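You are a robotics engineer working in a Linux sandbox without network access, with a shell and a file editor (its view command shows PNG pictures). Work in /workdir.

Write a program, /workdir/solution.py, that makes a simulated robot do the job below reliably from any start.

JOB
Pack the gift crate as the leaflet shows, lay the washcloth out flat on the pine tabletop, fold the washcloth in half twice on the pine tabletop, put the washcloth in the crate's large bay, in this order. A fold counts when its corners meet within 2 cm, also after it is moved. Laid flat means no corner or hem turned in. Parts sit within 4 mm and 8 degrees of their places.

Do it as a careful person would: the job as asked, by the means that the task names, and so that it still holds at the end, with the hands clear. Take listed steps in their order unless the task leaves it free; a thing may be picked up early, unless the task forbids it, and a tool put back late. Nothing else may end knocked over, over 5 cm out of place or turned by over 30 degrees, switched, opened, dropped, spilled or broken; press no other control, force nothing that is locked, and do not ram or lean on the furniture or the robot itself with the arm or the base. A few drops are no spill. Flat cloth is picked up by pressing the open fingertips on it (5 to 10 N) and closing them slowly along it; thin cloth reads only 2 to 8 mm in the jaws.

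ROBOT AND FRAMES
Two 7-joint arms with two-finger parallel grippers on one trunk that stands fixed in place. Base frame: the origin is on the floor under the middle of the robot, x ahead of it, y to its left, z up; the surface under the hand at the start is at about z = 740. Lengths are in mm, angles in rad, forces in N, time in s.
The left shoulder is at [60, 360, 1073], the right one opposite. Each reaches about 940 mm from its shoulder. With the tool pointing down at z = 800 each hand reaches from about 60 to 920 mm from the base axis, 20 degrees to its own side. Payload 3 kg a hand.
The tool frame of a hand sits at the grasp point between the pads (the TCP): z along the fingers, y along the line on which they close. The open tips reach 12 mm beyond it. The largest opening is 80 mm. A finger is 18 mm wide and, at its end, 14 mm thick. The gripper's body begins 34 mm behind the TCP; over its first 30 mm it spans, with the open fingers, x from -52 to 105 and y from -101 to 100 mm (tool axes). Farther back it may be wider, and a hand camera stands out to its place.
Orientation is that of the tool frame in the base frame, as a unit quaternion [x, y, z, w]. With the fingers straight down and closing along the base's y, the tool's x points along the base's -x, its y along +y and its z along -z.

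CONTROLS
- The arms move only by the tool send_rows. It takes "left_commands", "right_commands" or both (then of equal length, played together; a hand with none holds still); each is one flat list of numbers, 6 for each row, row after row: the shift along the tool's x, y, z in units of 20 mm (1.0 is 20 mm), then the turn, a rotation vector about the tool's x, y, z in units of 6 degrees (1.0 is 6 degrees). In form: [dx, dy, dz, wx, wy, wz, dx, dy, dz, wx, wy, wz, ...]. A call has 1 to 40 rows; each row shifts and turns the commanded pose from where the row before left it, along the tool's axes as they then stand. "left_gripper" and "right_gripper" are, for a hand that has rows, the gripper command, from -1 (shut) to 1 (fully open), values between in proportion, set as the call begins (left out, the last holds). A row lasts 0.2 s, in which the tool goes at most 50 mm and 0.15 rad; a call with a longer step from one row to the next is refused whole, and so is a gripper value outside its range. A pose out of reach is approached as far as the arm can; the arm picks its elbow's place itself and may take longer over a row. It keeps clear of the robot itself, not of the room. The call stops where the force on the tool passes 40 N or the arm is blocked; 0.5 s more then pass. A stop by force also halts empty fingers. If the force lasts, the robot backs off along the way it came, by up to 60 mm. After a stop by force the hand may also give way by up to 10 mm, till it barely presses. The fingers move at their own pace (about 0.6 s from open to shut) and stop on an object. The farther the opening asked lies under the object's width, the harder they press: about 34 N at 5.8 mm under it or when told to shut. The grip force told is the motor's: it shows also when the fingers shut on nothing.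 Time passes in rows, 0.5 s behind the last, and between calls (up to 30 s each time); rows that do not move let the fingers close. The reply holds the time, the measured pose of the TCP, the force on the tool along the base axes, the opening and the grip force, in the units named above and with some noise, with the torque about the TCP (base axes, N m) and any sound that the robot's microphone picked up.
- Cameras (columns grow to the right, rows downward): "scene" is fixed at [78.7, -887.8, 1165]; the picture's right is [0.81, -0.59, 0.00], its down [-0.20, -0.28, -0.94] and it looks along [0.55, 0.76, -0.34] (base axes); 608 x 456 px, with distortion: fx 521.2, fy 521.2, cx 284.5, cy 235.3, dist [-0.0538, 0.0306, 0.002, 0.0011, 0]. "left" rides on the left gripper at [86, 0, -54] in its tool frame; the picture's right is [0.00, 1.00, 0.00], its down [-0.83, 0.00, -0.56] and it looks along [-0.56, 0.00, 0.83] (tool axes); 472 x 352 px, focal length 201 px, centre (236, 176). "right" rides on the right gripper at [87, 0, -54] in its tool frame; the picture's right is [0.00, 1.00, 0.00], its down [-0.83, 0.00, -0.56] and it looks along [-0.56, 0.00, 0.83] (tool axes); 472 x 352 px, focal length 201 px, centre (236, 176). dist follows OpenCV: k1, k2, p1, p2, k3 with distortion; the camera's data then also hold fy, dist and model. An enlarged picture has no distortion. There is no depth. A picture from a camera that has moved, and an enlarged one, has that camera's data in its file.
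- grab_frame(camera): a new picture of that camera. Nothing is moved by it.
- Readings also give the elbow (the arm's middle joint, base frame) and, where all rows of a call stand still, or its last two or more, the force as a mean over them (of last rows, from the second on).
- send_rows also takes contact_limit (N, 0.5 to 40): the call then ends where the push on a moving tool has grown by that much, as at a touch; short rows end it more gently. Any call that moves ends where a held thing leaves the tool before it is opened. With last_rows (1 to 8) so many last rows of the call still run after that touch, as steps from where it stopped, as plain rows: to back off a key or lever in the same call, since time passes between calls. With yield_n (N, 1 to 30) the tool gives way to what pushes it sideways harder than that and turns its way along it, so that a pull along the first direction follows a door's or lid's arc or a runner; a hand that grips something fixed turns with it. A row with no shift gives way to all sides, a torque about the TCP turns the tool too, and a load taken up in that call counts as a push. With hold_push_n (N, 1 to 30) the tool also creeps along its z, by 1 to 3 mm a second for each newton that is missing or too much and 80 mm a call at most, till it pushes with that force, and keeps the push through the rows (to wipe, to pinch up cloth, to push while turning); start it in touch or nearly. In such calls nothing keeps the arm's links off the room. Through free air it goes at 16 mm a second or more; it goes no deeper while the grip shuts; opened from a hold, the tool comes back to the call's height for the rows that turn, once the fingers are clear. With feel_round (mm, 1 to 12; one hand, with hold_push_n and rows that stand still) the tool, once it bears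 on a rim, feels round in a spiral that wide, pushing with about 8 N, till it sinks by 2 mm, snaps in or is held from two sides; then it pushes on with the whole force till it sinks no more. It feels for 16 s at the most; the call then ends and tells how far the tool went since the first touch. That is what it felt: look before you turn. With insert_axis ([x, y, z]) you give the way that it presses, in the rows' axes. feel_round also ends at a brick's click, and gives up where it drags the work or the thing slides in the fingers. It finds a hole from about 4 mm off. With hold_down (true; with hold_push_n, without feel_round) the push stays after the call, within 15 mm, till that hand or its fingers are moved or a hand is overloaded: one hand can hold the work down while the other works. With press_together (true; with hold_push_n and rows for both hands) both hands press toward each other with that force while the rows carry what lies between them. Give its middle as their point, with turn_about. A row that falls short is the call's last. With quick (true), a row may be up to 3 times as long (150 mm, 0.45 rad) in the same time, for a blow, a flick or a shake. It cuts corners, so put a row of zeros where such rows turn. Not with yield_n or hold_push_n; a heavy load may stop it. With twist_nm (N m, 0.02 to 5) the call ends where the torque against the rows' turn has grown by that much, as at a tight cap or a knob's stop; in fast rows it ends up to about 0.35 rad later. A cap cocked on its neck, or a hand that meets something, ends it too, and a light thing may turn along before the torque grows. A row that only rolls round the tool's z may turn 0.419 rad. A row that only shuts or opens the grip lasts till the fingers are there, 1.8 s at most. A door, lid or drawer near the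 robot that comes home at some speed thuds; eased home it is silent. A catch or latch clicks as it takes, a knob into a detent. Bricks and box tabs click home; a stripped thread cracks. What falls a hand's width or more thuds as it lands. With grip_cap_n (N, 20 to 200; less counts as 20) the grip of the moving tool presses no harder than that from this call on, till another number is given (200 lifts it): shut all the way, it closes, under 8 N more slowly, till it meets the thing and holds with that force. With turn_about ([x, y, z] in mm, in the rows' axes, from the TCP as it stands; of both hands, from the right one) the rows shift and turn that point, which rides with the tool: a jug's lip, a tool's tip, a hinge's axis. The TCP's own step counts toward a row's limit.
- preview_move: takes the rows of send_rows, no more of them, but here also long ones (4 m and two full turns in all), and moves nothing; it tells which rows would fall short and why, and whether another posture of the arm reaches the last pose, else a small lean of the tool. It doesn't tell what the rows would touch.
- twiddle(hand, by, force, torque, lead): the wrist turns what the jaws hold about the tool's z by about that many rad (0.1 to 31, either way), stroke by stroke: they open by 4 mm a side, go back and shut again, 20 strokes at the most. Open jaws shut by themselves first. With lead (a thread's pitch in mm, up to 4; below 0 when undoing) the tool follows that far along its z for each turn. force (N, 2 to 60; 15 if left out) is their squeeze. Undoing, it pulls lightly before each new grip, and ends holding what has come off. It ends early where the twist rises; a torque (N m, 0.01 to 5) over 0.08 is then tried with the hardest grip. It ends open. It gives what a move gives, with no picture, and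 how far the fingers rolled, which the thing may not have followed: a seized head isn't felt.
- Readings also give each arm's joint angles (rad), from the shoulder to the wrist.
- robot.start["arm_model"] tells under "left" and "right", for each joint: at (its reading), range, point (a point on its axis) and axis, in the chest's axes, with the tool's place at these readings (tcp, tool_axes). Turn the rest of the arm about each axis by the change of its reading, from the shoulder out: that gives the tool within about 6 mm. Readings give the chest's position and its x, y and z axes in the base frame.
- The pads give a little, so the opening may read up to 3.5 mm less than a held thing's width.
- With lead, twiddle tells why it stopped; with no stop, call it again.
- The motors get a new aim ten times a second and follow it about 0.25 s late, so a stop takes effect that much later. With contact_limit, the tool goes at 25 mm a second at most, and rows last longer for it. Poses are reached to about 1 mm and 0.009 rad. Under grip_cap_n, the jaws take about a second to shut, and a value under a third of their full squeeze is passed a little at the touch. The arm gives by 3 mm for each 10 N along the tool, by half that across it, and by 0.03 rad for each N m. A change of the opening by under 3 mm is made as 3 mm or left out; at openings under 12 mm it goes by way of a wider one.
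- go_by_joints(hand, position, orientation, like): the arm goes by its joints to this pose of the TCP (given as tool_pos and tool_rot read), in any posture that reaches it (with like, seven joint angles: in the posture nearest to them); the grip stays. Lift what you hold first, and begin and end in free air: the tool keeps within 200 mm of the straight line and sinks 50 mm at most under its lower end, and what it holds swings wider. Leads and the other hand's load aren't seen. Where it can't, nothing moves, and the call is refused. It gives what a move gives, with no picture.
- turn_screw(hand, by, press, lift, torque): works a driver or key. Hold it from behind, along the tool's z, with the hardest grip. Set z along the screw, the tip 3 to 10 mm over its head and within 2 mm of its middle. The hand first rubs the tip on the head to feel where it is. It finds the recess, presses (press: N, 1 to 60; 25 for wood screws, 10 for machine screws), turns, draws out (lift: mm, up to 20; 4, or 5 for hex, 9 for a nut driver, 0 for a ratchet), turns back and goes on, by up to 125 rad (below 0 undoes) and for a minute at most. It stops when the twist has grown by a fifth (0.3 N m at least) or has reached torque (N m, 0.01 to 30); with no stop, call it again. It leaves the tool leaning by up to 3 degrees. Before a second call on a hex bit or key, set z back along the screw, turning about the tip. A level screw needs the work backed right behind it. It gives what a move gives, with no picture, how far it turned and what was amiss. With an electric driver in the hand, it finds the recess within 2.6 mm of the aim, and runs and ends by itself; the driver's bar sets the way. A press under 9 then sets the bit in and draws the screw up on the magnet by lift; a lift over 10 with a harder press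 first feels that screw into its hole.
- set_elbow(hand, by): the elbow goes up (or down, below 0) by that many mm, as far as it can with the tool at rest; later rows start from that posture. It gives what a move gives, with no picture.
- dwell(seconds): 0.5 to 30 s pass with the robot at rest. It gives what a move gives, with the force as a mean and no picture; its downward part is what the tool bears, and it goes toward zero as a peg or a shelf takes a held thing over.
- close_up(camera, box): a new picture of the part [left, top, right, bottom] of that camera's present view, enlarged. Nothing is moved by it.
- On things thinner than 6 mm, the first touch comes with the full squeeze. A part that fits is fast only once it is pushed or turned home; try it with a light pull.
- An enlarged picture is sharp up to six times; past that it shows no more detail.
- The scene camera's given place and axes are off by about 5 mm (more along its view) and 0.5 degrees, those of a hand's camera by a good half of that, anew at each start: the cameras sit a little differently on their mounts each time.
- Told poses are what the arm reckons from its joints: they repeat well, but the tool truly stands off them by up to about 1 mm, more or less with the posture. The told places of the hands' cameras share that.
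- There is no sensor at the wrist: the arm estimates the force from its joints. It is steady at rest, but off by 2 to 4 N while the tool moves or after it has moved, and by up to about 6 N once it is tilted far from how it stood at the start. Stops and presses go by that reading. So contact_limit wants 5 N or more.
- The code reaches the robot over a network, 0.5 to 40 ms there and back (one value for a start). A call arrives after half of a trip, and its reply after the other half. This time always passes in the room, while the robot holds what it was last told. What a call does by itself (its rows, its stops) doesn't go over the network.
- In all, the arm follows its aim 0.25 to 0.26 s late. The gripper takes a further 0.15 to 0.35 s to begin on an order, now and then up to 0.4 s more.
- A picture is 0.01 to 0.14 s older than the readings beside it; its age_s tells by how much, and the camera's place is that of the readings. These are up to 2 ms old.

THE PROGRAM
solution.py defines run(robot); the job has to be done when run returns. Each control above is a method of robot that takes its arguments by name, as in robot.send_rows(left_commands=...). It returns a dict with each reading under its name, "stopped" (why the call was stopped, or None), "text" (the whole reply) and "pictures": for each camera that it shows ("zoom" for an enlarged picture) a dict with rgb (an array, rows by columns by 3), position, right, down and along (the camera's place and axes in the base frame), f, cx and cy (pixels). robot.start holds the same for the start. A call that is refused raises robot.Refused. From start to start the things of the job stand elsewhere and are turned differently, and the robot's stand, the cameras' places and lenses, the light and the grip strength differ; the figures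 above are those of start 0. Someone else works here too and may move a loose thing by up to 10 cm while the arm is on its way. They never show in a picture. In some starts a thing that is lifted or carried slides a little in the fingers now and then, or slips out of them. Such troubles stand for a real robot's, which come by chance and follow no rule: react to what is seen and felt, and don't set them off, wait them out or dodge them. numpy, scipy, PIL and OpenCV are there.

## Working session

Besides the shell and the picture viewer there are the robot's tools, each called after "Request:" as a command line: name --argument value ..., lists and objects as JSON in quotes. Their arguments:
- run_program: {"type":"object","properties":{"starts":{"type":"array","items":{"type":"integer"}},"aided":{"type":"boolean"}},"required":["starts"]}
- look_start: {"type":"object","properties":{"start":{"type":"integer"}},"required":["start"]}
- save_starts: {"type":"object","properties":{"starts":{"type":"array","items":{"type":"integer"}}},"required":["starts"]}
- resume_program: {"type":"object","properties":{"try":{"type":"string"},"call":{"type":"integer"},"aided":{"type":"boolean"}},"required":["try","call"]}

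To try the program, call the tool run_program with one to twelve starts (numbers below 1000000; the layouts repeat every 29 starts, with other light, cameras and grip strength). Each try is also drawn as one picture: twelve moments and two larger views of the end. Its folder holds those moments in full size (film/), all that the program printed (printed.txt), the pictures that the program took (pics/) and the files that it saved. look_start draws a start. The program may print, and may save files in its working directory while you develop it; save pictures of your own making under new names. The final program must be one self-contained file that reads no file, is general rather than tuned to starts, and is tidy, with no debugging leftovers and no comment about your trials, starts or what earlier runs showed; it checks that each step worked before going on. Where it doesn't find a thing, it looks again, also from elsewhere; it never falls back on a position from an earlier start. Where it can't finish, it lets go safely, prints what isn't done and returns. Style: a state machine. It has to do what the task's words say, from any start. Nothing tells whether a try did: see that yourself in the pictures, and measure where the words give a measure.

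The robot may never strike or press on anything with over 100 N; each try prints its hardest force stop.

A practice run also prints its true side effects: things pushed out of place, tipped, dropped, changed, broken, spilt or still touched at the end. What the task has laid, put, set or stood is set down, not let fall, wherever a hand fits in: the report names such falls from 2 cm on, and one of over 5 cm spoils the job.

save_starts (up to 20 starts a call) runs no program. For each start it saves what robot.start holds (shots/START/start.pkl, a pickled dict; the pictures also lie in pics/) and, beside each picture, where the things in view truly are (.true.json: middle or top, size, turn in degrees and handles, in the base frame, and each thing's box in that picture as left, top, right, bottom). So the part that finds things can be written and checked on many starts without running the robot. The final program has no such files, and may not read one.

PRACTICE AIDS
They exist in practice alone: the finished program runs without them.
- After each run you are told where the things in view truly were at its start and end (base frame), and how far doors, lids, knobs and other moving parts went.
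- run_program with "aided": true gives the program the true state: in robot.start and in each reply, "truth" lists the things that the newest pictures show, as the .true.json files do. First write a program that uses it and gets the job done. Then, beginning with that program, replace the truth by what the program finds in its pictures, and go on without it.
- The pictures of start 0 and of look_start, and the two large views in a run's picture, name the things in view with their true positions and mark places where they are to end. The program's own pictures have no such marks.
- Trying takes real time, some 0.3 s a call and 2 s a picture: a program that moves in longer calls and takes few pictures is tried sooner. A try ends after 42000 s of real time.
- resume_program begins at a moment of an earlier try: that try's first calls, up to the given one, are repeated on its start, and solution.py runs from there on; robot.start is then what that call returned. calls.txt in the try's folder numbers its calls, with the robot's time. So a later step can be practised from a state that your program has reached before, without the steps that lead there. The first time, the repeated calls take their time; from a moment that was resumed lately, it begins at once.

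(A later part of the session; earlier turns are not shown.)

Request:
run_program --starts '[302,303,306,307,310,311,312,313,314,316,319,320]'

```text
start 302: the program ran to its end; ended at 514 s after 252 calls; force stops 0; side effects: none; picture: runs/040_start302/film.png
truly, at the start (base frame, mm): crate divider middle [568.0, -225.0, 771.0], turned -1.0 degrees; bubble bath bottle middle [624.0, -306.0, 782.0], turned 64.0 degrees; lip balm middle [700.0, -259.0, 769.0], turned 155.0 degrees; guest soap middle [643.0, -392.0, 760.0], turned -131.0 degrees; gift ball middle [394.0, -367.0, 765.0], turned -89.0 degrees; gift ball middle [505.0, -313.0, 765.0], turned -57.0 degrees; gift ball middle [410.0, -291.0, 765.0], turned -54.0 degrees; washcloth middle [515.0, 276.0, 759.0], its own corners [[533.0, 366.0, 743.0], [453.0, 290.0, 743.0], [540.0, 103.0, 743.0], [623.0, 308.0, 745.0]], 36% lying open; pine tabletop top [648.0, -10.0, 740.0], turned -90.0 degrees; crate's large bay top [492.0, -75.0, 745.0], turned -90.0 degrees; divider rest middle [568.0, -225.0, 749.0], turned -91.0 degrees; pine gift crate middle [556.0, -75.0, 760.0], turned -90.0 degrees; leaflet middle [832.0, -200.0, 873.0], turned -90.0 degrees
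truly, at the end (base frame, mm): crate divider middle [587.0, -80.0, 772.0], turned -90.0 degrees; bubble bath bottle middle [685.0, -15.0, 806.0], turned 63.0 degrees; lip balm middle [684.0, -66.0, 793.0], turned 155.0 degrees; guest soap middle [683.0, -134.0, 784.0], turned -90.0 degrees; gift ball middle [623.0, -18.0, 789.0], turned -45.0 degrees; gift ball middle [622.0, -81.0, 789.0], turned -134.0 degrees; gift ball middle [622.0, -144.0, 789.0], turned -159.0 degrees; washcloth middle [493.0, -84.0, 758.0], its own corners [[562.0, -12.0, 754.0], [566.0, -13.0, 760.0], [552.0, -16.0, 766.0], [559.0, -15.0, 749.0]], 28% lying open; pine tabletop top [648.0, -10.0, 740.0], turned -90.0 degrees; crate's large bay top [491.0, -81.0, 745.0], turned -90.0 degrees
pick: the divider is not firmly in the jaws
pick: the blue ball is not where it was
The job is done.

start 303: the program ran to its end; ended at 536 s after 271 calls; force stops 0; side effects: none; picture: runs/040_start303/film.png
truly, at the start (base frame, mm): crate divider middle [709.0, -217.0, 771.0], turned 1.0 degrees; bubble bath bottle middle [548.0, -234.0, 782.0], turned 6.0 degrees; lip balm middle [466.0, -395.0, 769.0], turned -38.0 degrees; guest soap middle [538.0, -307.0, 760.0], turned -90.0 degrees; gift ball middle [523.0, -393.0, 765.0], turned -84.0 degrees; gift ball middle [758.0, -309.0, 765.0], turned 123.0 degrees; gift ball middle [475.0, -242.0, 765.0], turned -166.0 degrees; washcloth middle [716.0, 263.0, 760.0], its own corners [[741.0, 346.0, 743.0], [657.0, 281.0, 744.0], [731.0, 89.0, 743.0], [823.0, 279.0, 743.0]], 36% lying open; pine tabletop top [748.0, -10.0, 740.0], turned -90.0 degrees; crate's large bay top [592.0, -75.0, 745.0], turned -90.0 degrees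; divider rest middle [709.0, -217.0, 749.0], turned -89.0 degrees
truly, at the end (base frame, mm): crate divider middle [687.0, -80.0, 772.0], turned 90.0 degrees; bubble bath bottle middle [783.0, -14.0, 806.0], turned 33.0 degrees; lip balm middle [785.0, -64.0, 793.0], turned -157.0 degrees; guest soap middle [783.0, -132.0, 784.0], turned 90.0 degrees; gift ball middle [723.0, -17.0, 789.0], turned -54.0 degrees; gift ball middle [722.0, -80.0, 789.0], turned 123.0 degrees; gift ball middle [724.0, -143.0, 789.0], turned 92.0 degrees; washcloth middle [598.0, -84.0, 758.0], its own corners [[669.0, -15.0, 755.0], [671.0, -19.0, 760.0], [663.0, -19.0, 766.0], [666.0, -15.0, 749.0]], 26% lying open; pine tabletop top [748.0, -10.0, 740.0], turned -90.0 degrees; crate's large bay top [591.0, -79.0, 745.0], turned -90.0 degrees
truly, parts that move: light switch rocker turns from -7 (shut) to 7 (open) degrees: 7 at the start, 7 to 7 on the way, 7 at the end
carry: the right hand was stopped on its way: stopped in row 5 (right hand): the held thing left the tool; the commanded pose is now the measured one
pick: the green ball is not where it was
The job is done.

start 306: the program ran to its end; ended at 467 s after 236 calls; force stops 0; side effects: none; picture: runs/040_start306/film.png
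truly, at the start (base frame, mm): crate divider middle [623.0, -223.0, 771.0], turned 1.0 degrees; bubble bath bottle middle [657.0, -386.0, 782.0], turned -54.0 degrees; lip balm middle [713.0, -326.0, 769.0], turned -30.0 degrees; guest soap middle [631.0, -312.0, 760.0], turned -115.0 degrees; gift ball middle [450.0, -240.0, 765.0], turned 12.0 degrees; gift ball middle [543.0, -363.0, 765.0], turned 12.0 degrees; gift ball middle [462.0, -327.0, 765.0], turned 21.0 degrees; washcloth middle [574.0, 224.0, 759.0], its own corners [[586.0, 319.0, 743.0], [512.0, 237.0, 743.0], [606.0, 49.0, 743.0], [682.0, 254.0, 746.0]], 37% lying open; pine tabletop top [698.0, -10.0, 740.0], turned -90.0 degrees; crate's large bay top [542.0, -75.0, 745.0], turned -90.0 degrees; divider rest middle [623.0, -223.0, 749.0], turned -89.0 degrees; pine gift crate middle [606.0, -75.0, 760.0], turned -90.0 degrees; leaflet middle [882.0, -200.0, 873.0], turned -90.0 degrees
truly, at the end (base frame, mm): crate divider middle [637.0, -79.0, 772.0], turned 90.0 degrees; bubble bath bottle middle [733.0, -14.0, 806.0], turned -54.0 degrees; lip balm middle [734.0, -63.0, 793.0], turned -30.0 degrees; guest soap middle [732.0, -131.0, 784.0], turned 90.0 degrees; gift ball middle [674.0, -17.0, 789.0], turned 55.0 degrees; gift ball middle [672.0, -81.0, 789.0], turned -92.0 degrees; gift ball middle [672.0, -142.0, 789.0], turned 22.0 degrees; washcloth middle [539.0, -82.0, 758.0], its own corners [[612.0, -16.0, 754.0], [614.0, -19.0, 760.0], [605.0, -18.0, 766.0], [609.0, -16.0, 749.0]], 27% lying open; pine tabletop top [698.0, -10.0, 740.0], turned -90.0 degrees; crate's large bay top [541.0, -80.0, 745.0], turned -90.0 degrees
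truly, parts that move: light switch rocker turns from -7 (shut) to 7 (open) degrees: 7 at the start, 7 to 7 on the way, 7 at the end
pick: the pink ball is not where it was
The job is done.

start 307: the program ran to its end; ended at 498 s after 246 calls; force stops 0; side effects: none; picture: runs/040_start307/film.png
truly, at the start (base frame, mm): crate divider middle [648.0, -135.0, 771.0], turned 0.0 degrees; bubble bath bottle middle [492.0, -120.0, 782.0], turned 166.0 degrees; lip balm middle [469.0, -240.0, 769.0], turned -8.0 degrees; guest soap middle [775.0, -225.0, 760.0], turned -158.0 degrees; gift ball middle [534.0, -292.0, 765.0], turned -165.0 degrees; gift ball middle [688.0, -262.0, 765.0], turned 90.0 degrees; gift ball middle [579.0, -207.0, 765.0], turned -136.0 degrees; washcloth middle [667.0, 382.0, 758.0], its own corners [[654.0, 479.0, 743.0], [603.0, 389.0, 743.0], [716.0, 218.0, 743.0], [765.0, 442.0, 745.0]], 37% lying open; pine tabletop top [748.0, 90.0, 740.0], turned -90.0 degrees; crate's large bay top [591.0, 25.0, 745.0], turned -90.0 degrees; divider rest middle [648.0, -135.0, 749.0], turned -90.0 degrees; pine gift crate middle [656.0, 25.0, 760.0], turned -90.0 degrees; leaflet middle [932.0, -100.0, 873.0], turned -90.0 degrees
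truly, at the end (base frame, mm): crate divider middle [687.0, 18.0, 772.0], turned 90.0 degrees; bubble bath bottle middle [783.0, 82.0, 806.0], turned 150.0 degrees; lip balm middle [782.0, 34.0, 793.0], turned 67.0 degrees; guest soap middle [783.0, -34.0, 784.0], turned -90.0 degrees; gift ball middle [724.0, 81.0, 789.0], turned -29.0 degrees; gift ball middle [722.0, 18.0, 789.0], turned 106.0 degrees; gift ball middle [723.0, -46.0, 789.0], turned -106.0 degrees; washcloth middle [588.0, 16.0, 758.0], its own corners [[659.0, 84.0, 755.0], [664.0, 81.0, 759.0], [653.0, 82.0, 767.0], [658.0, 83.0, 749.0]], 26% lying open; pine tabletop top [748.0, 90.0, 740.0], turned -90.0 degrees; crate's large bay top [591.0, 17.0, 745.0], turned -90.0 degrees
truly, parts that move: light switch rocker turns from -7 (shut) to 7 (open) degrees: 7 at the start, 7 to 7 on the way, 7 at the end
The job is done.

start 310: the program ran to its end; ended at 504 s after 246 calls; force stops 0; side effects: none; picture: runs/040_start310/film.png
truly, at the start (base frame, mm): crate divider middle [663.0, -287.0, 771.0], turned -6.0 degrees; bubble bath bottle middle [560.0, -464.0, 782.0], turned -176.0 degrees; lip balm middle [799.0, -423.0, 769.0], turned -144.0 degrees; guest soap middle [756.0, -442.0, 760.0], turned 94.0 degrees; gift ball middle [496.0, -437.0, 765.0], turned -81.0 degrees; gift ball middle [693.0, -361.0, 765.0], turned 157.0 degrees; gift ball middle [592.0, -367.0, 765.0], turned -123.0 degrees; washcloth middle [627.0, 188.0, 759.0], its own corners [[599.0, 282.0, 743.0], [563.0, 175.0, 743.0], [728.0, 41.0, 743.0], [714.0, 265.0, 744.0]], 38% lying open; pine tabletop top [748.0, -60.0, 740.0], turned -90.0 degrees; crate's large bay top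 [592.0, -125.0, 745.0], turned -90.0 degrees; pine gift crate middle [656.0, -125.0, 760.0], turned -90.0 degrees; divider rest middle [663.0, -287.0, 749.0], turned -96.0 degrees
truly, at the end (base frame, mm): crate divider middle [687.0, -128.0, 772.0], turned -90.0 degrees; bubble bath bottle middle [785.0, -63.0, 806.0], turned -177.0 degrees; lip balm middle [785.0, -112.0, 793.0], turned -145.0 degrees; guest soap middle [785.0, -180.0, 784.0], turned 90.0 degrees; gift ball middle [725.0, -65.0, 789.0], turned -36.0 degrees; gift ball middle [724.0, -128.0, 789.0], turned 158.0 degrees; gift ball middle [723.0, -191.0, 789.0], turned -167.0 degrees; washcloth middle [593.0, -131.0, 758.0], its own corners [[665.0, -63.0, 754.0], [667.0, -68.0, 760.0], [659.0, -65.0, 765.0], [662.0, -63.0, 749.0]], 28% lying open; pine tabletop top [748.0, -60.0, 740.0], turned -90.0 degrees; crate's large bay top [591.0, -128.0, 745.0], turned -90.0 degrees
truly, parts that move: light switch rocker turns from -7 (shut) to 7 (open) degrees: 7 at the start, 7 to 7 on the way, 7 at the end
pick: the fingers met something above the divider
The job is done.

start 311: the program ran to its end; ended at 574 s after 277 calls; force stops 0; side effects: none; picture: runs/040_start311/film.png
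truly, at the start (base frame, mm): crate divider middle [698.0, -173.0, 771.0], turned 3.0 degrees; bubble bath bottle middle [743.0, -251.0, 782.0], turned 89.0 degrees; lip balm middle [683.0, -350.0, 769.0], turned 87.0 degrees; guest soap middle [750.0, -326.0, 760.0], turned -20.0 degrees; gift ball middle [586.0, -357.0, 765.0], turned 97.0 degrees; gift ball middle [542.0, -185.0, 765.0], turned -24.0 degrees; gift ball middle [643.0, -276.0, 765.0], turned 36.0 degrees; washcloth middle [645.0, 293.0, 761.0], its own corners [[677.0, 384.0, 743.0], [592.0, 316.0, 743.0], [641.0, 119.0, 747.0], [760.0, 308.0, 744.0]], 33% lying open; pine tabletop top [798.0, 40.0, 740.0], turned -90.0 degrees; crate's large bay top [642.0, -25.0, 745.0], turned -90.0 degrees; divider rest middle [698.0, -173.0, 749.0], turned -87.0 degrees; pine gift crate middle [706.0, -25.0, 760.0], turned -90.0 degrees
truly, at the end (base frame, mm): crate divider middle [740.0, -29.0, 772.0], turned 90.0 degrees; bubble bath bottle middle [835.0, 36.0, 806.0], turned -164.0 degrees; lip balm middle [835.0, -14.0, 793.0], turned -13.0 degrees; guest soap middle [835.0, -83.0, 784.0], turned 90.0 degrees; gift ball middle [777.0, 33.0, 789.0], turned 92.0 degrees; gift ball middle [774.0, -31.0, 789.0], turned -99.0 degrees; gift ball middle [775.0, -94.0, 789.0], turned 81.0 degrees; washcloth middle [645.0, -36.0, 758.0], its own corners [[714.0, 34.0, 755.0], [717.0, 33.0, 760.0], [708.0, 33.0, 771.0], [713.0, 34.0, 749.0]], 28% lying open; pine tabletop top [798.0, 40.0, 740.0], turned -90.0 degrees; crate's large bay top [642.0, -30.0, 745.0], turned -90.0 degrees
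truly, parts that move: light switch rocker turns from -7 (shut) to 7 (open) degrees: 7 at the start, 7 to 7 on the way, 7 at the end
insert: the lip balm does not go in
The job is done.

start 312: the program ran to its end; ended at 443 s after 217 calls; force stops 0; side effects: none; picture: runs/040_start312/film.png
truly, at the start (base frame, mm): crate divider middle [609.0, -232.0, 771.0], turned 0.0 degrees; bubble bath bottle middle [555.0, -366.0, 782.0], turned -140.0 degrees; lip balm middle [574.0, -306.0, 769.0], turned 53.0 degrees; guest soap middle [718.0, -370.0, 760.0], turned -65.0 degrees; gift ball middle [464.0, -391.0, 765.0], turned -94.0 degrees; gift ball middle [443.0, -217.0, 765.0], turned 6.0 degrees; gift ball middle [479.0, -301.0, 765.0], turned -114.0 degrees; washcloth middle [630.0, 261.0, 760.0], its own corners [[677.0, 351.0, 743.0], [575.0, 286.0, 743.0], [648.0, 91.0, 743.0], [744.0, 261.0, 743.0]], 36% lying open; pine tabletop top [698.0, -10.0, 740.0], turned -90.0 degrees; crate's large bay top [542.0, -75.0, 745.0], turned -90.0 degrees; divider rest middle [609.0, -232.0, 749.0], turned -90.0 degrees; pine gift crate middle [606.0, -75.0, 760.0], turned -90.0 degrees; leaflet middle [882.0, -200.0, 873.0], turned -90.0 degrees
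truly, at the end (base frame, mm): crate divider middle [638.0, -77.0, 772.0], turned 90.0 degrees; bubble bath bottle middle [734.0, -12.0, 806.0], turned -140.0 degrees; lip balm middle [733.0, -62.0, 793.0], turned 97.0 degrees; guest soap middle [733.0, -130.0, 784.0], turned -90.0 degrees; gift ball middle [675.0, -15.0, 789.0], turned -48.0 degrees; gift ball middle [675.0, -78.0, 789.0], turned 96.0 degrees; gift ball middle [674.0, -140.0, 789.0], turned 140.0 degrees; washcloth middle [546.0, -80.0, 758.0], its own corners [[617.0, -10.0, 755.0], [619.0, -14.0, 760.0], [611.0, -13.0, 766.0], [615.0, -12.0, 749.0]], 27% lying open; pine tabletop top [698.0, -10.0, 740.0], turned -90.0 degrees; crate's large bay top [541.0, -78.0, 745.0], turned -90.0 degrees
The job is done.

start 313: the program ran to its end; ended at 455 s after 226 calls; force stops 0; side effects: none; picture: runs/040_start313/film.png
truly, at the start (base frame, mm): crate divider middle [644.0, -129.0, 771.0], turned 10.0 degrees; bubble bath bottle middle [773.0, -298.0, 782.0], turned -147.0 degrees; lip balm middle [771.0, -243.0, 769.0], turned -123.0 degrees; guest soap middle [671.0, -296.0, 760.0], turned -154.0 degrees; gift ball middle [548.0, -236.0, 765.0], turned -75.0 degrees; gift ball middle [698.0, -227.0, 765.0], turned -77.0 degrees; gift ball middle [497.0, -137.0, 765.0], turned 46.0 degrees; washcloth middle [677.0, 342.0, 760.0], its own corners [[706.0, 434.0, 743.0], [620.0, 368.0, 743.0], [685.0, 169.0, 743.0], [787.0, 355.0, 744.0]], 34% lying open; pine tabletop top [748.0, 90.0, 740.0], turned -90.0 degrees; crate's large bay top [591.0, 25.0, 745.0], turned -90.0 degrees; divider rest middle [644.0, -129.0, 749.0], turned -80.0 degrees; leaflet middle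 [932.0, -100.0, 873.0], turned -90.0 degrees; pine gift crate middle [656.0, 25.0, 760.0], turned -90.0 degrees; light switch rocker middle [1034.0, -280.0, 1193.0], turned to 7.0 degrees (shut -7.0, open 7.0)
truly, at the end (base frame, mm): crate divider middle [688.0, 22.0, 772.0], turned 90.0 degrees; bubble bath bottle middle [785.0, 88.0, 806.0], turned -56.0 degrees; lip balm middle [786.0, 38.0, 793.0], turned -79.0 degrees; guest soap middle [786.0, -30.0, 784.0], turned -90.0 degrees; gift ball middle [726.0, 85.0, 789.0], turned 45.0 degrees; gift ball middle [726.0, 22.0, 789.0], turned -76.0 degrees; gift ball middle [725.0, -41.0, 789.0], turned 61.0 degrees; washcloth middle [595.0, 20.0, 758.0], its own corners [[666.0, 87.0, 754.0], [670.0, 83.0, 758.0], [661.0, 85.0, 765.0], [664.0, 87.0, 749.0]], 28% lying open; pine tabletop top [748.0, 90.0, 740.0], turned -90.0 degrees; crate's large bay top [592.0, 22.0, 745.0], turned -90.0 degrees
truly, parts that move: light switch rocker turns from -7 (shut) to 7 (open) degrees: 7 at the start, 7 to 7 on the way, 7 at the end
The job is done.

start 314: the program ran to its end; ended at 459 s after 227 calls; force stops 0; side effects: none; picture: runs/040_start314/film.png
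truly, at the start (base frame, mm): crate divider middle [720.0, -229.0, 771.0], turned -5.0 degrees; bubble bath bottle middle [694.0, -306.0, 782.0], turned -41.0 degrees; lip balm middle [762.0, -344.0, 769.0], turned 35.0 degrees; guest soap middle [545.0, -245.0, 760.0], turned 24.0 degrees; gift ball middle [510.0, -401.0, 765.0], turned -90.0 degrees; gift ball middle [616.0, -321.0, 765.0], turned -159.0 degrees; gift ball middle [532.0, -318.0, 765.0], turned -135.0 degrees; washcloth middle [662.0, 244.0, 759.0], its own corners [[683.0, 337.0, 744.0], [599.0, 265.0, 743.0], [686.0, 71.0, 743.0], [771.0, 261.0, 743.0]], 37% lying open; pine tabletop top [748.0, -10.0, 740.0], turned -90.0 degrees; crate's large bay top [592.0, -75.0, 745.0], turned -90.0 degrees; divider rest middle [720.0, -229.0, 749.0], turned -95.0 degrees; pine gift crate middle [656.0, -75.0, 760.0], turned -90.0 degrees
truly, at the end (base frame, mm): crate divider middle [690.0, -79.0, 772.0], turned -90.0 degrees; bubble bath bottle middle [786.0, -13.0, 806.0], turned -41.0 degrees; lip balm middle [787.0, -64.0, 793.0], turned -84.0 degrees; guest soap middle [785.0, -132.0, 784.0], turned 90.0 degrees; gift ball middle [728.0, -17.0, 789.0], turned -45.0 degrees; gift ball middle [728.0, -80.0, 789.0], turned 51.0 degrees; gift ball middle [726.0, -142.0, 789.0], turned -90.0 degrees; washcloth middle [597.0, -81.0, 758.0], its own corners [[666.0, -12.0, 754.0], [672.0, -16.0, 759.0], [662.0, -13.0, 766.0], [664.0, -12.0, 749.0]], 27% lying open; pine tabletop top [748.0, -10.0, 740.0], turned -90.0 degrees; crate's large bay top [594.0, -79.0, 745.0], turned -90.0 degrees
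truly, parts that move: light switch rocker turns from -7 (shut) to 7 (open) degrees: 7 at the start, 7 to 7 on the way, 7 at the end
The job is done.

start 316: the program ran to its end; ended at 641 s after 341 calls; force stops 0; side effects: none; picture: runs/040_start316/film.png
truly, at the start (base frame, mm): crate divider middle [693.0, -230.0, 771.0], turned -13.0 degrees; bubble bath bottle middle [626.0, -370.0, 782.0], turned -130.0 degrees; lip balm middle [653.0, -311.0, 769.0], turned -19.0 degrees; guest soap middle [742.0, -395.0, 760.0], turned -30.0 degrees; gift ball middle [536.0, -235.0, 765.0], turned 140.0 degrees; gift ball middle [832.0, -374.0, 765.0], turned -114.0 degrees; gift ball middle [730.0, -314.0, 765.0], turned 15.0 degrees; washcloth middle [724.0, 243.0, 759.0], its own corners [[770.0, 329.0, 743.0], [668.0, 266.0, 743.0], [742.0, 73.0, 743.0], [835.0, 242.0, 743.0]], 35% lying open; pine tabletop top [798.0, -10.0, 740.0], turned -90.0 degrees; crate's large bay top [642.0, -75.0, 745.0], turned -90.0 degrees; divider rest middle [693.0, -230.0, 749.0], turned -103.0 degrees; pine gift crate middle [706.0, -75.0, 760.0], turned -90.0 degrees
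truly, at the end (base frame, mm): crate divider middle [735.0, -79.0, 772.0], turned -90.0 degrees; bubble bath bottle middle [830.0, -15.0, 806.0], turned -145.0 degrees; lip balm middle [830.0, -64.0, 793.0], turned 57.0 degrees; guest soap middle [830.0, -132.0, 784.0], turned 90.0 degrees; gift ball middle [770.0, -17.0, 789.0], turned -37.0 degrees; gift ball middle [771.0, -80.0, 789.0], turned -114.0 degrees; gift ball middle [769.0, -143.0, 789.0], turned 21.0 degrees; washcloth middle [639.0, -84.0, 758.0], its own corners [[711.0, -17.0, 754.0], [713.0, -17.0, 760.0], [705.0, -17.0, 766.0], [709.0, -20.0, 749.0]], 27% lying open; pine tabletop top [798.0, -10.0, 740.0], turned -90.0 degrees; crate's large bay top [638.0, -80.0, 745.0], turned -90.0 degrees
truly, parts that move: light switch rocker turns from -7 (shut) to 7 (open) degrees: 7 at the start, 7 to 7 on the way, 7 at the end
insert: the pink ball does not go in
put_back: the right hand was stopped on its way: stopped in row 13 (right hand): the held thing left the tool; the commanded pose is now the measured one
find_crate: the crate does not show clearly
find_crate: the crate does not show clearly
find_crate: the crate does not show clearly
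find_crate: the crate does not show clearly
find_crate: the crate does not show clearly
The job is done.

start 319: the program ran to its end; ended at 467 s after 228 calls; force stops 0; side effects: none; picture: runs/040_start319/film.png
truly, at the start (base frame, mm): crate divider middle [552.0, -239.0, 771.0], turned -4.0 degrees; bubble bath bottle middle [559.0, -401.0, 782.0], turned -49.0 degrees; lip balm middle [371.0, -346.0, 769.0], turned 141.0 degrees; guest soap middle [638.0, -342.0, 760.0], turned -145.0 degrees; gift ball middle [451.0, -399.0, 765.0], turned 143.0 degrees; gift ball middle [539.0, -325.0, 765.0], turned 0.0 degrees; gift ball middle [400.0, -240.0, 765.0], turned -77.0 degrees; washcloth middle [616.0, 260.0, 759.0], its own corners [[591.0, 371.0, 743.0], [556.0, 265.0, 743.0], [688.0, 100.0, 743.0], [717.0, 312.0, 744.0]], 35% lying open; pine tabletop top [648.0, -10.0, 740.0], turned -90.0 degrees; crate's large bay top [492.0, -75.0, 745.0], turned -90.0 degrees; divider rest middle [552.0, -239.0, 749.0], turned -94.0 degrees; light switch rocker middle [934.0, -380.0, 1193.0], turned to 7.0 degrees (shut -7.0, open 7.0); pine gift crate middle [556.0, -75.0, 760.0], turned -90.0 degrees; leaflet middle [832.0, -200.0, 873.0], turned -90.0 degrees
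truly, at the end (base frame, mm): crate divider middle [588.0, -79.0, 772.0], turned -90.0 degrees; bubble bath bottle middle [685.0, -15.0, 806.0], turned -49.0 degrees; lip balm middle [685.0, -63.0, 793.0], turned 154.0 degrees; guest soap middle [682.0, -131.0, 784.0], turned 90.0 degrees; gift ball middle [625.0, -16.0, 789.0], turned -179.0 degrees; gift ball middle [625.0, -79.0, 789.0], turned 90.0 degrees; gift ball middle [624.0, -142.0, 789.0], turned -59.0 degrees; washcloth middle [493.0, -86.0, 758.0], its own corners [[563.0, -17.0, 755.0], [566.0, -17.0, 761.0], [552.0, -16.0, 766.0], [561.0, -20.0, 749.0]], 27% lying open; pine tabletop top [648.0, -10.0, 740.0], turned -90.0 degrees; crate's large bay top [491.0, -78.0, 745.0], turned -91.0 degrees
truly, parts that move: light switch rocker turns from -7 (shut) to 7 (open) degrees: 7 at the start, 7 to 7 on the way, 7 at the end
The job is done.

start 320: the program ran to its end; ended at 448 s after 218 calls; force stops 0; side effects: none; picture: runs/040_start320/film.png
truly, at the start (base frame, mm): crate divider middle [414.0, -280.0, 771.0], turned -5.0 degrees; bubble bath bottle middle [516.0, -386.0, 782.0], turned 3.0 degrees; lip balm middle [576.0, -344.0, 769.0], turned 27.0 degrees; guest soap middle [610.0, -295.0, 760.0], turned -12.0 degrees; gift ball middle [362.0, -450.0, 765.0], turned -147.0 degrees; gift ball middle [577.0, -425.0, 765.0], turned -75.0 degrees; gift ball middle [360.0, -369.0, 765.0], turned -42.0 degrees; washcloth middle [561.0, 172.0, 758.0], its own corners [[558.0, 283.0, 743.0], [501.0, 185.0, 743.0], [591.0, 1.0, 743.0], [675.0, 206.0, 744.0]], 37% lying open; pine tabletop top [598.0, -60.0, 740.0], turned -90.0 degrees; crate's large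 bay top [442.0, -125.0, 745.0], turned -90.0 degrees; pine gift crate middle [506.0, -125.0, 760.0], turned -90.0 degrees; divider rest middle [414.0, -280.0, 749.0], turned -95.0 degrees; leaflet middle [782.0, -250.0, 873.0], turned -90.0 degrees; light switch rocker middle [884.0, -430.0, 1193.0], turned to 7.0 degrees (shut -7.0, open 7.0)
truly, at the end (base frame, mm): crate divider middle [538.0, -128.0, 772.0], turned -90.0 degrees; bubble bath bottle middle [634.0, -62.0, 806.0], turned 2.0 degrees; lip balm middle [635.0, -112.0, 793.0], turned 27.0 degrees; guest soap middle [633.0, -179.0, 784.0], turned -90.0 degrees; gift ball middle [574.0, -65.0, 789.0], turned -87.0 degrees; gift ball middle [574.0, -127.0, 789.0], turned -75.0 degrees; gift ball middle [573.0, -190.0, 789.0], turned -132.0 degrees; washcloth middle [442.0, -132.0, 758.0], its own corners [[511.0, -62.0, 754.0], [517.0, -64.0, 760.0], [504.0, -65.0, 766.0], [511.0, -65.0, 749.0]], 28% lying open; pine tabletop top [598.0, -60.0, 740.0], turned -90.0 degrees; crate's large bay top [442.0, -128.0, 745.0], turned -90.0 degrees; divider rest middle [414.0, -280.0, 749.0], turned -95.0 degrees
truly, parts that move: light switch rocker turns from -7 (shut) to 7 (open) degrees: 7 at the start, 7 to 7 on the way, 7 at the end
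The job is done.
```

```bash
cd /workdir; sed -n 47,125p src/e_scene.py; grep -n "def measure" -A32 src/c_things.py | tail -50; ls runs/040_start316/pics | tr '\n' ' ' | cut -c1-1500
```

```text
            raise Trouble(f"the {hand} hand was stopped on its way: {stopped}")

    def park(self, hand):
        if np.linalg.norm(self.arms.pose(hand).pos - self.REST_POSES[hand].pos) > 20:
            self.travel(hand, self.REST_POSES[hand])
            self.arms.relax(hand)

    def viewpoint(self, hand, target, turn, distance, pitch):
        """The pose from which to look at the target; `turn` is the hand's yaw from the direction of its arm."""
        yaw = bearing(target - SHOULDER[hand]) + (turn if hand == "right" else -turn)
        return viewing_pose(hand, target, yaw, distance, pitch)

    def view_of(self, hand, points, turn, distance, pitch=0.0, aside=(0.0, 0.0)):
        """Go and take a picture of the points."""
        self.park(other(hand))
        self.travel(hand, self.viewpoint(hand, np.mean(points, 0) + np.r_[aside, 0.0], turn, distance, pitch),
                    gap=80, rest=1)
        return self.arms.look(hand, points)

    def find_crate(self):
        """Look over the table from one place after another until the insert shows."""
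        grid = Grid((330, -480), (960, 380), 2.0)
        self.park("left")
        for xy in ((620, -120), (690, -20), (540, -220), (690, -260), (540, 20)):
            self.travel("right", Pose(at(xy, 340)), gap=80)
            self.arms.relax("right")
            view = self.arms.look("right")
            spot = self.crate.find(view, grid)
            if spot is not None:
                self.crate.spot = spot
                return view
        raise Trouble("the crate is nowhere to be seen")

    def calibrate(self, hand):
        """Learn how the hand's camera sits on its mount, and what white looks like to it."""
        views, screens = [], []
        for turn, distance, aside in ((-30, 220, (-30, 50)), (0, 200, (0, -110)), (90, 220, (-110, 0)),
                                      (180, 200, (-20, 60)), (180, 220, (-30, -100))):
            aside = np.multiply(aside, (1, 1 if hand == "right" else -1))
            views.append(self.view_of(hand, self.crate.insert_hull(), turn, distance, aside=aside))
            screens.append(self.screens(hand))
        spot, mount, share = self.crate.calibrate(views, screens)
        if share < 0.6:
            raise Trouble("the pictures of the crate do not agree")
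        seam = placed(strokes([(98, -85, Crate.INSERT), (98, 85, Crate.INSERT)]), spot)
        insert = np.median([view.sample(seam, tones(view)).reshape(-1, 3) for view in views], (0, 1))
        self.white[hand] = insert * [0, 1, 1] + [0.0, -0.05, 0.1]       # the insert is a little warmer than white
        self.crate.spot, self.arms.mount[hand] = spot, mount
        self.calibrated.add(hand)

    def find_bounds(self, views):
        """The table's edges and the leaflet, from where the pine ends."""
        x, y = self.crate.spot[:2]
        views = views + [self.view_of("right", rectangle((x + 110, y + 20), (200, 200), TABLE_Z), 75, 320)]
        palettes = [colours(view, self.white["right"]) for view in views]

        def edge(low, high, axis, sign, colour="pine", slant=None):
            grid = Grid(low, high, 2.0)
            points = grid.level(0.0)
            if slant:
                points[..., 2] += (points[..., 0] - slant) / Leaflet.SLANT
            shown = mosaic(views, [np.ones_like(palette[colour]) for palette in palettes], points)
            share = mosaic(views, [palette[colour] for palette in palettes], points).sum(1 - axis)
            seen = shown.sum(1 - axis) > 10
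            places = np.moveaxis(grid.xy, axis, 0)[seen, 0, axis]
            place, rise = border(places, sign * share[seen] / shown.sum(1 - axis)[seen]) if seen.any() else (0, 0)
            if rise < 0.15:
                raise Trouble("an edge of the table or the leaflet does not show")
            return place

        near = edge((x - 350, y - 300), (x - 120, y + 400), 0, 1)
        right = edge((near + 20, y - 520), (near + 330, y - 200), 1, 1)
        left = edge((near + 20, y + 300), (near + 450, y + 650), 1, -1)
        foot = edge((x + 90, right + 50), (x + 330, right + 230), 0, -1)
        end = edge((foot + 25, right + 300), (foot + 70, right + 600), 1, -1, "white", foot)
        self.table, self.leaflet = Table(near, right, left), Leaflet(foot, end)

    def sight_left_edge(self):
        """Measure the table's left edge closely, since the fingers will work right beside it."""
136-
137-    def hull(self, margin=0.0):
138-        """Points round its foot and its top."""
139-        return np.vstack([strokes(rectangle((0, 0), np.add(self.half, margin), height), 8.0, closed=True)[:, 0]
140-                          for height in (0, self.height)])
141-
142-
143-class RoundPart(Part):
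144-    barrels = ()        # (radius, from, to) of its upright walls
145-    marks = ()          # (radius, height) of the lines that run round it
146-
147-    @property
148-    def half(self):
149-        return self.radius, self.radius
150-
151-    @property
152-    def grips(self):
153-        return [(yaw, 2 * self.radius, 0.0) for yaw in range(0, 360, 15)]
154-
155-    def solids(self, spot):
156-        return [Solid(spot, (0, 0), (radius, radius), top, radius) for radius, _, top in self.barrels]
157-
158-    def outline(self, eye):
159-        toward, far = bearing(eye), np.linalg.norm(eye[:2])
160-        sweep = 360 if eye[2] > self.height else 160
161-        lines = [ring((0, 0), self.barrels[-1][0] - 0.3, self.height, sweep // 18, toward - sweep / 2, sweep)]
162-        if far > 2 * self.radius:
163-            lines += [ring((0, 0), radius, height, 10, toward - 65, 130) for radius, height in self.marks]
164-            for (radius, low, high), side in itertools.product(self.barrels, (-1, 1)):
165-                flank = radius * heading(toward + side * np.degrees(np.arccos(radius / far)))
--
438:    def measure(self, view, screens, reach):
439-        """Its spot, from its own edges and those of the packed parts; screens(part) are what may hide that part."""
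440-        sights = [self.sight(view, self.spot, screens(None))]
441-        for part in self.parts[1:]:
442-            if part.packed:
443-                _, image, outline = part.sight(view, self.spot_of(part.seat), screens(part) + self.solids())
444-                sights.append((view, image, placed(outline, part.seat) - UP * TABLE_Z))
445-        return fit_spot(sights, self.spot, (reach, 0.6 * reach, 1.5), np.multiply((0.4, 0.4, 0.08), reach))
446-
447-    def calibrate(self, views, bodies):
448-        """From views all round the insert: the crate's spot, the camera's error on its mount, and the fit's share."""
449-        def place(trial, view, own):
450-            view.correct(trial[3:])
451-            return placed(own, np.r_[trial[:3], 0.0])
452-
453-        sights = [self.sight(view, self.spot, own) for view, own in zip(views, bodies)]
454-        found, share = fit_outline(sights, place, np.r_[self.spot[:3], np.zeros(6)], (10, 10, 6, 4, 2, 1.2, 1.2),
455-                                   np.r_[30.0, 30.0, 10.0, [5.0] * 3, [0.01] * 3])
456-        return np.r_[found[:3], 0.0], found[3:], share
000_left.json 000_left.png 000_right.json 000_right.png 000_scene.json 000_scene.png 004_right.json 004_right.png 005_left.json 005_left.png 008_zoom.json 008_zoom.png 010_zoom.json 010_zoom.png 013_zoom.json 013_zoom.png 015_zoom.json 015_zoom.png 017_zoom.json 017_zoom.png 020_zoom.json 020_zoom.png 022_zoom.json 022_zoom.png 024_zoom.json 024_zoom.png 028_zoom.json 028_zoom.png 031_zoom.json 031_zoom.png 033_zoom.json 033_zoom.png 036_zoom.json 036_zoom.png 038_zoom.json 038_zoom.png 041_zoom.json 041_zoom.png 043_zoom.json 043_zoom.png 046_zoom.json 046_zoom.png 049_zoom.json 049_zoom.png 055_zoom.json 055_zoom.png 067_zoom.json 067_zoom.png 074_zoom.json 074_zoom.png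 081_zoom.json 081_zoom.png 088_zoom.json 088_zoom.png 095_zoom.json 095_zoom.png 101_zoom.json 101_zoom.png 108_zoom.json 108_zoom.png 114_zoom.json 114_zoom.png 121_zoom.json 121_zoom.png 126_zoom.json 126_zoom.png 133_zoom.json 133_zoom.png 140_zoom.json 140_zoom.png 176_right.json 176_right.png 177_left.json 177_left.png 180_zoom.json 180_zoom.png 181_zoom.json 181_zoom.png 183_right.json 183_right.png 184_left.json 184_left.png 186_zoom.json 186_zoom.png 187_zoom.json 187_zoom.png 189_right.json 189_right.png 190_left.json 190_left.png 192_zoom.json 192_zoom.png 193_zoom.json 193_zoom.png 196_right.json 196_right.png 197_left.json 197_left.png 199_zoom.json 199_zoom.png 200_zoom.json 200_zoom.png 202_right.json 202_right.png 203_left.json 203_left.png 205_zoom.json 205_zoom.png 206_zoom.json 206_zoom.png
```

View /workdir/runs/040_start316/film.png

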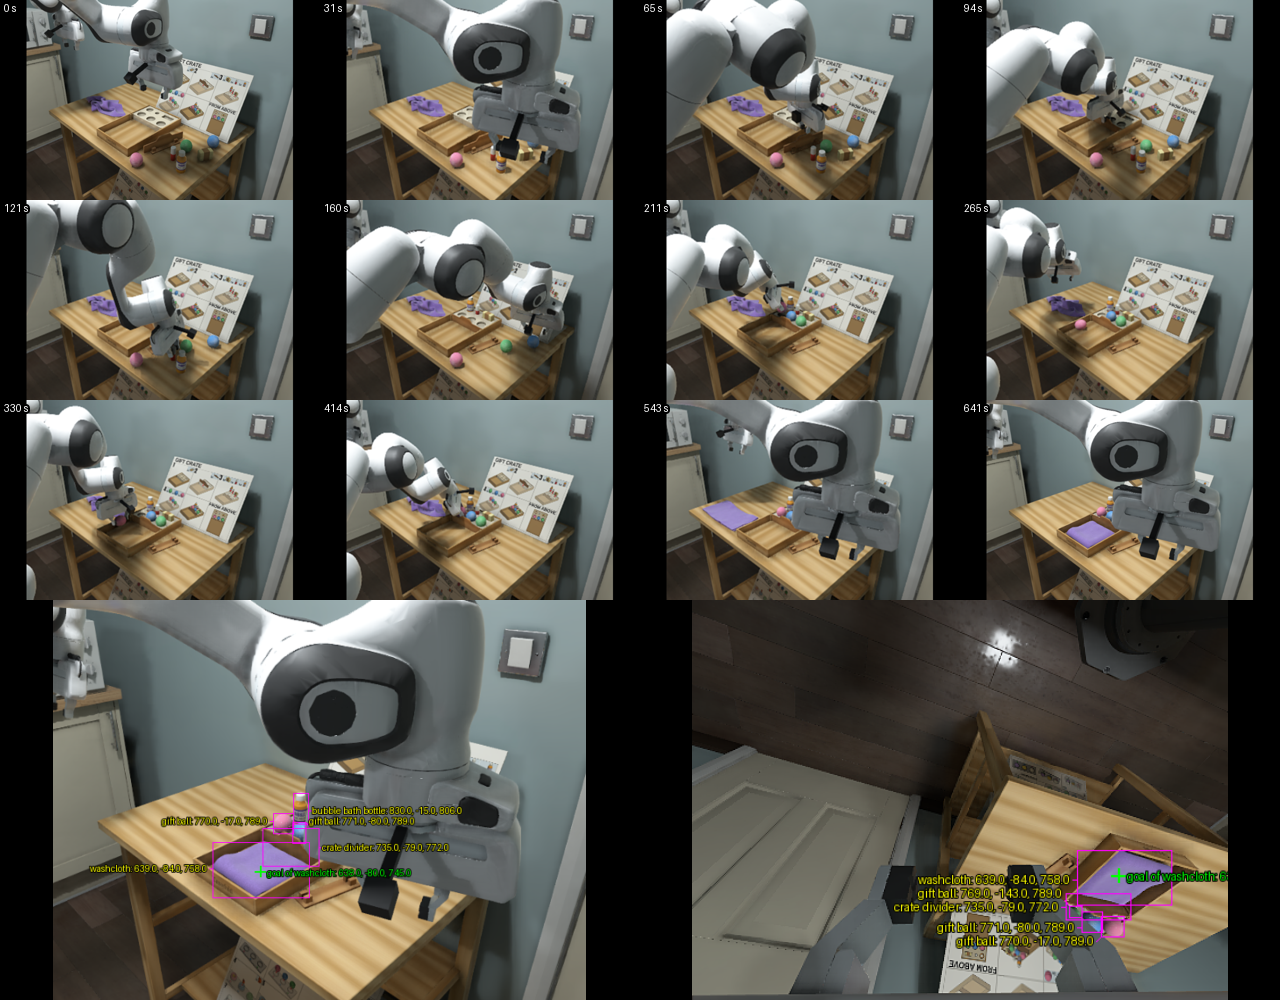

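```bash
cd /workdir && cmp solution.py tmp/sol_040.py && echo same && grep -n "def find_crate" -A45 src/i_job.py && grep -n "def find_crate" -A30 src/e_scene.py && grep -n "def sight_crate" -A40 src/*.py
```

```text
same
38:    def find_crate(self):
39-        scene = self.scene
40-        views = [scene.find_crate(), self.arms.look("left")]
41-        if scene.table is None:
42-            scene.calibrate("right")
43-            scene.find_bounds(views + scene.survey()[0])
44-        else:
45-            scene.view_of("right", scene.crate.insert_hull(), 0, 220)
46-            if not scene.sight_crate("right", 7.0):
47-                raise Trouble("the crate does not show clearly")
48-        if "left" not in scene.calibrated:
49-            scene.calibrate("left")
50-            scene.sight_left_edge()
51-        return self.find_parts
52-
53-    def find_parts(self):
54-        if self.troubles[self.insert] > 1:      # a packed part may be in the way
55-            self.packer.review_seats()
56-        self.scene.find_parts()
57-        return self.pick
58-
59-    def pick(self):
60-        if not self.packer.plan():
61-            return self.nudge
62-        self.packer.pick()
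63-        return self.carry if self.packer.move.final else self.set_down
64-
65-    def set_down(self):
66-        self.packer.set_down()
67-        return self.after_detour(self.find_parts if self.packer.move.part.upright.upset else self.pick)
68-
69-    def nudge(self):
70-        self.packer.nudge()
71-        return self.after_detour(self.find_crate)
72-
73-    def after_detour(self, state):
74-        self.detours += 1
75-        return state if self.detours <= self.MOST_DETOURS else self.give_up
76-
77-    def carry(self):
78-        self.packer.carry()
79-        return self.insert
80-
81-    def insert(self):
82-        self.packer.insert()
83-        return self.pick if self.packer.next_part() else self.check_crate
66:    def find_crate(self):
67-        """Look over the table from one place after another until the insert shows."""
68-        grid = Grid((330, -480), (960, 380), 2.0)
69-        self.park("left")
70-        for xy in ((620, -120), (690, -20), (540, -220), (690, -260), (540, 20)):
71-            self.travel("right", Pose(at(xy, 340)), gap=80)
72-            self.arms.relax("right")
73-            view = self.arms.look("right")
74-            spot = self.crate.find(view, grid)
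75-            if spot is not None:
76-                self.crate.spot = spot
77-                return view
78-        raise Trouble("the crate is nowhere to be seen")
79-
80-    def calibrate(self, hand):
81-        """Learn how the hand's camera sits on its mount, and what white looks like to it."""
82-        views, screens = [], []
83-        for turn, distance, aside in ((-30, 220, (-30, 50)), (0, 200, (0, -110)), (90, 220, (-110, 0)),
84-                                      (180, 200, (-20, 60)), (180, 220, (-30, -100))):
85-            aside = np.multiply(aside, (1, 1 if hand == "right" else -1))
86-            views.append(self.view_of(hand, self.crate.insert_hull(), turn, distance, aside=aside))
87-            screens.append(self.screens(hand))
88-        spot, mount, share = self.crate.calibrate(views, screens)
89-        if share < 0.6:
90-            raise Trouble("the pictures of the crate do not agree")
91-        seam = placed(strokes([(98, -85, Crate.INSERT), (98, 85, Crate.INSERT)]), spot)
92-        insert = np.median([view.sample(seam, tones(view)).reshape(-1, 3) for view in views], (0, 1))
93-        self.white[hand] = insert * [0, 1, 1] + [0.0, -0.05, 0.1]       # the insert is a little warmer than white
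94-        self.crate.spot, self.arms.mount[hand] = spot, mount
95-        self.calibrated.add(hand)
96-
src/e_scene.py:133:    def sight_crate(self, hand, reach=4.0, load=()):
src/e_scene.py-134-        """Measure the crate anew from where the hand is; returns whether it stands within `reach` of where it stood."""
src/e_scene.py-135-        view = self.arms.look(hand, self.crate.insert_hull())
src/e_scene.py-136-        spot, share = self.crate.measure(view, lambda part: self.screens(hand, but=part) + list(load), reach)
src/e_scene.py-137-        if share > 0.45:
src/e_scene.py-138-            self.crate.spot = spot
src/e_scene.py-139-        return share > 0.45
src/e_scene.py-140-
src/e_scene.py-141-    def floors(self, grid, part):
src/e_scene.py-142-        """The heights at which a loose part may stand, each with where on the grid."""
src/e_scene.py-143-        points = grid.level(0.0)
src/e_scene.py-144-        own = own_frame(points, self.crate.spot)[..., :2]
src/e_scene.py-145-        beside = self.table.holds(grid.xy) & (box_distance(own, Crate.HALF) > 5) & (self.leaflet.distance(points) > 0)
src/e_scene.py-146-        if isinstance(part, Divider):
src/e_scene.py-147-            return [(part.REST, beside), (Crate.INSERT + 3, box_distance(own - (96, 0), (45, 70)) < 0)]
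src/e_scene.py-148-        sunk = np.any([box_distance(own - middle, half, rounding) < 9 - min(part.half)
src/e_scene.py-149-                       for middle, half, rounding in self.crate.pockets()], 0)
src/e_scene.py-150-        return [(0.0, beside), (Crate.FLOOR, box_distance(own - Crate.BAY, Crate.BAY_HALF) < -5), (part.seat[3], sunk),
src/e_scene.py-151-                (Crate.INSERT, (box_distance(own - (98, 0), (60, 98)) < 0) & ~sunk)]
src/e_scene.py-152-
src/e_scene.py-153-    def free_spots(self, part, in_bay=False, count=8):
src/e_scene.py-154-        """Spots in the large bay, or on the table to the crate's right, that are far from everything but the part."""
src/e_scene.py-155-        table, bay = self.table, placed(np.r_[Crate.BAY, 0.0], self.crate.spot)[:2]
src/e_scene.py-156-        grid = Grid(bay - 50, bay + 51, 10.0) if in_bay else Grid(
src/e_scene.py-157-            (table.near + 60, table.right + 60), (self.leaflet.foot, self.crate.spot[1] - Crate.HALF[1]), 10.0)
src/e_scene.py-158-        room = clearance(grid.level(10.0), [body for body in self.bodies(but=part) if body is not table])
src/e_scene.py-159-        spots = []
src/e_scene.py-160-        while len(spots) < count and room.max() > 38:
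src/e_scene.py-161-            xy = grid.xy.reshape(-1, 2)[np.argmax(room)]
src/e_scene.py-162-            room[np.linalg.norm(grid.xy - xy, axis=-1) < 45] = 0
src/e_scene.py-163-            spots.append(np.r_[xy, self.crate.spot[2], Crate.FLOOR * in_bay])
src/e_scene.py-164-        return spots
src/e_scene.py-165-
src/e_scene.py-166-    def nearer_hand(self, xy):
src/e_scene.py-167-        return "left" if xy[1] > self.crate.spot[1] + Crate.HALF[1] else "right"
src/e_scene.py-168-
src/e_scene.py-169-    def survey(self, beside=-245.0):
src/e_scene.py-170-        """Two pictures of the table to one side of the crate, what colours they show, and the grid that they cover."""
src/e_scene.py-171-        middle = self.crate.spot[:2] + (-20, beside)
src/e_scene.py-172-        hand = self.nearer_hand(middle)
src/e_scene.py-173-        area = np.vstack([rectangle(middle, (215, 135), TABLE_Z + up) for up in (0, 50)])
```

```bash
cd /workdir && ls src && wc -l src/* && cat runs/040_start316/printed.txt | head -60
```

```text
a_base.py
b_see.py
c_things.py
d_plan.py
e_scene.py
f_pack.py
g_shape.py
h_cloth.py
i_job.py
   317 src/a_base.py
   212 src/b_see.py
   456 src/c_things.py
   101 src/d_plan.py
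   242 src/e_scene.py
   241 src/f_pack.py
   149 src/g_shape.py
   416 src/h_cloth.py
   167 src/i_job.py
  2301 total
insert: the pink ball does not go in
put_back: the right hand was stopped on its way: stopped in row 13 (right hand): the held thing left the tool; the commanded pose is now the measured one
find_crate: the crate does not show clearly
find_crate: the crate does not show clearly
find_crate: the crate does not show clearly
find_crate: the crate does not show clearly
find_crate: the crate does not show clearly
The job is done.
```

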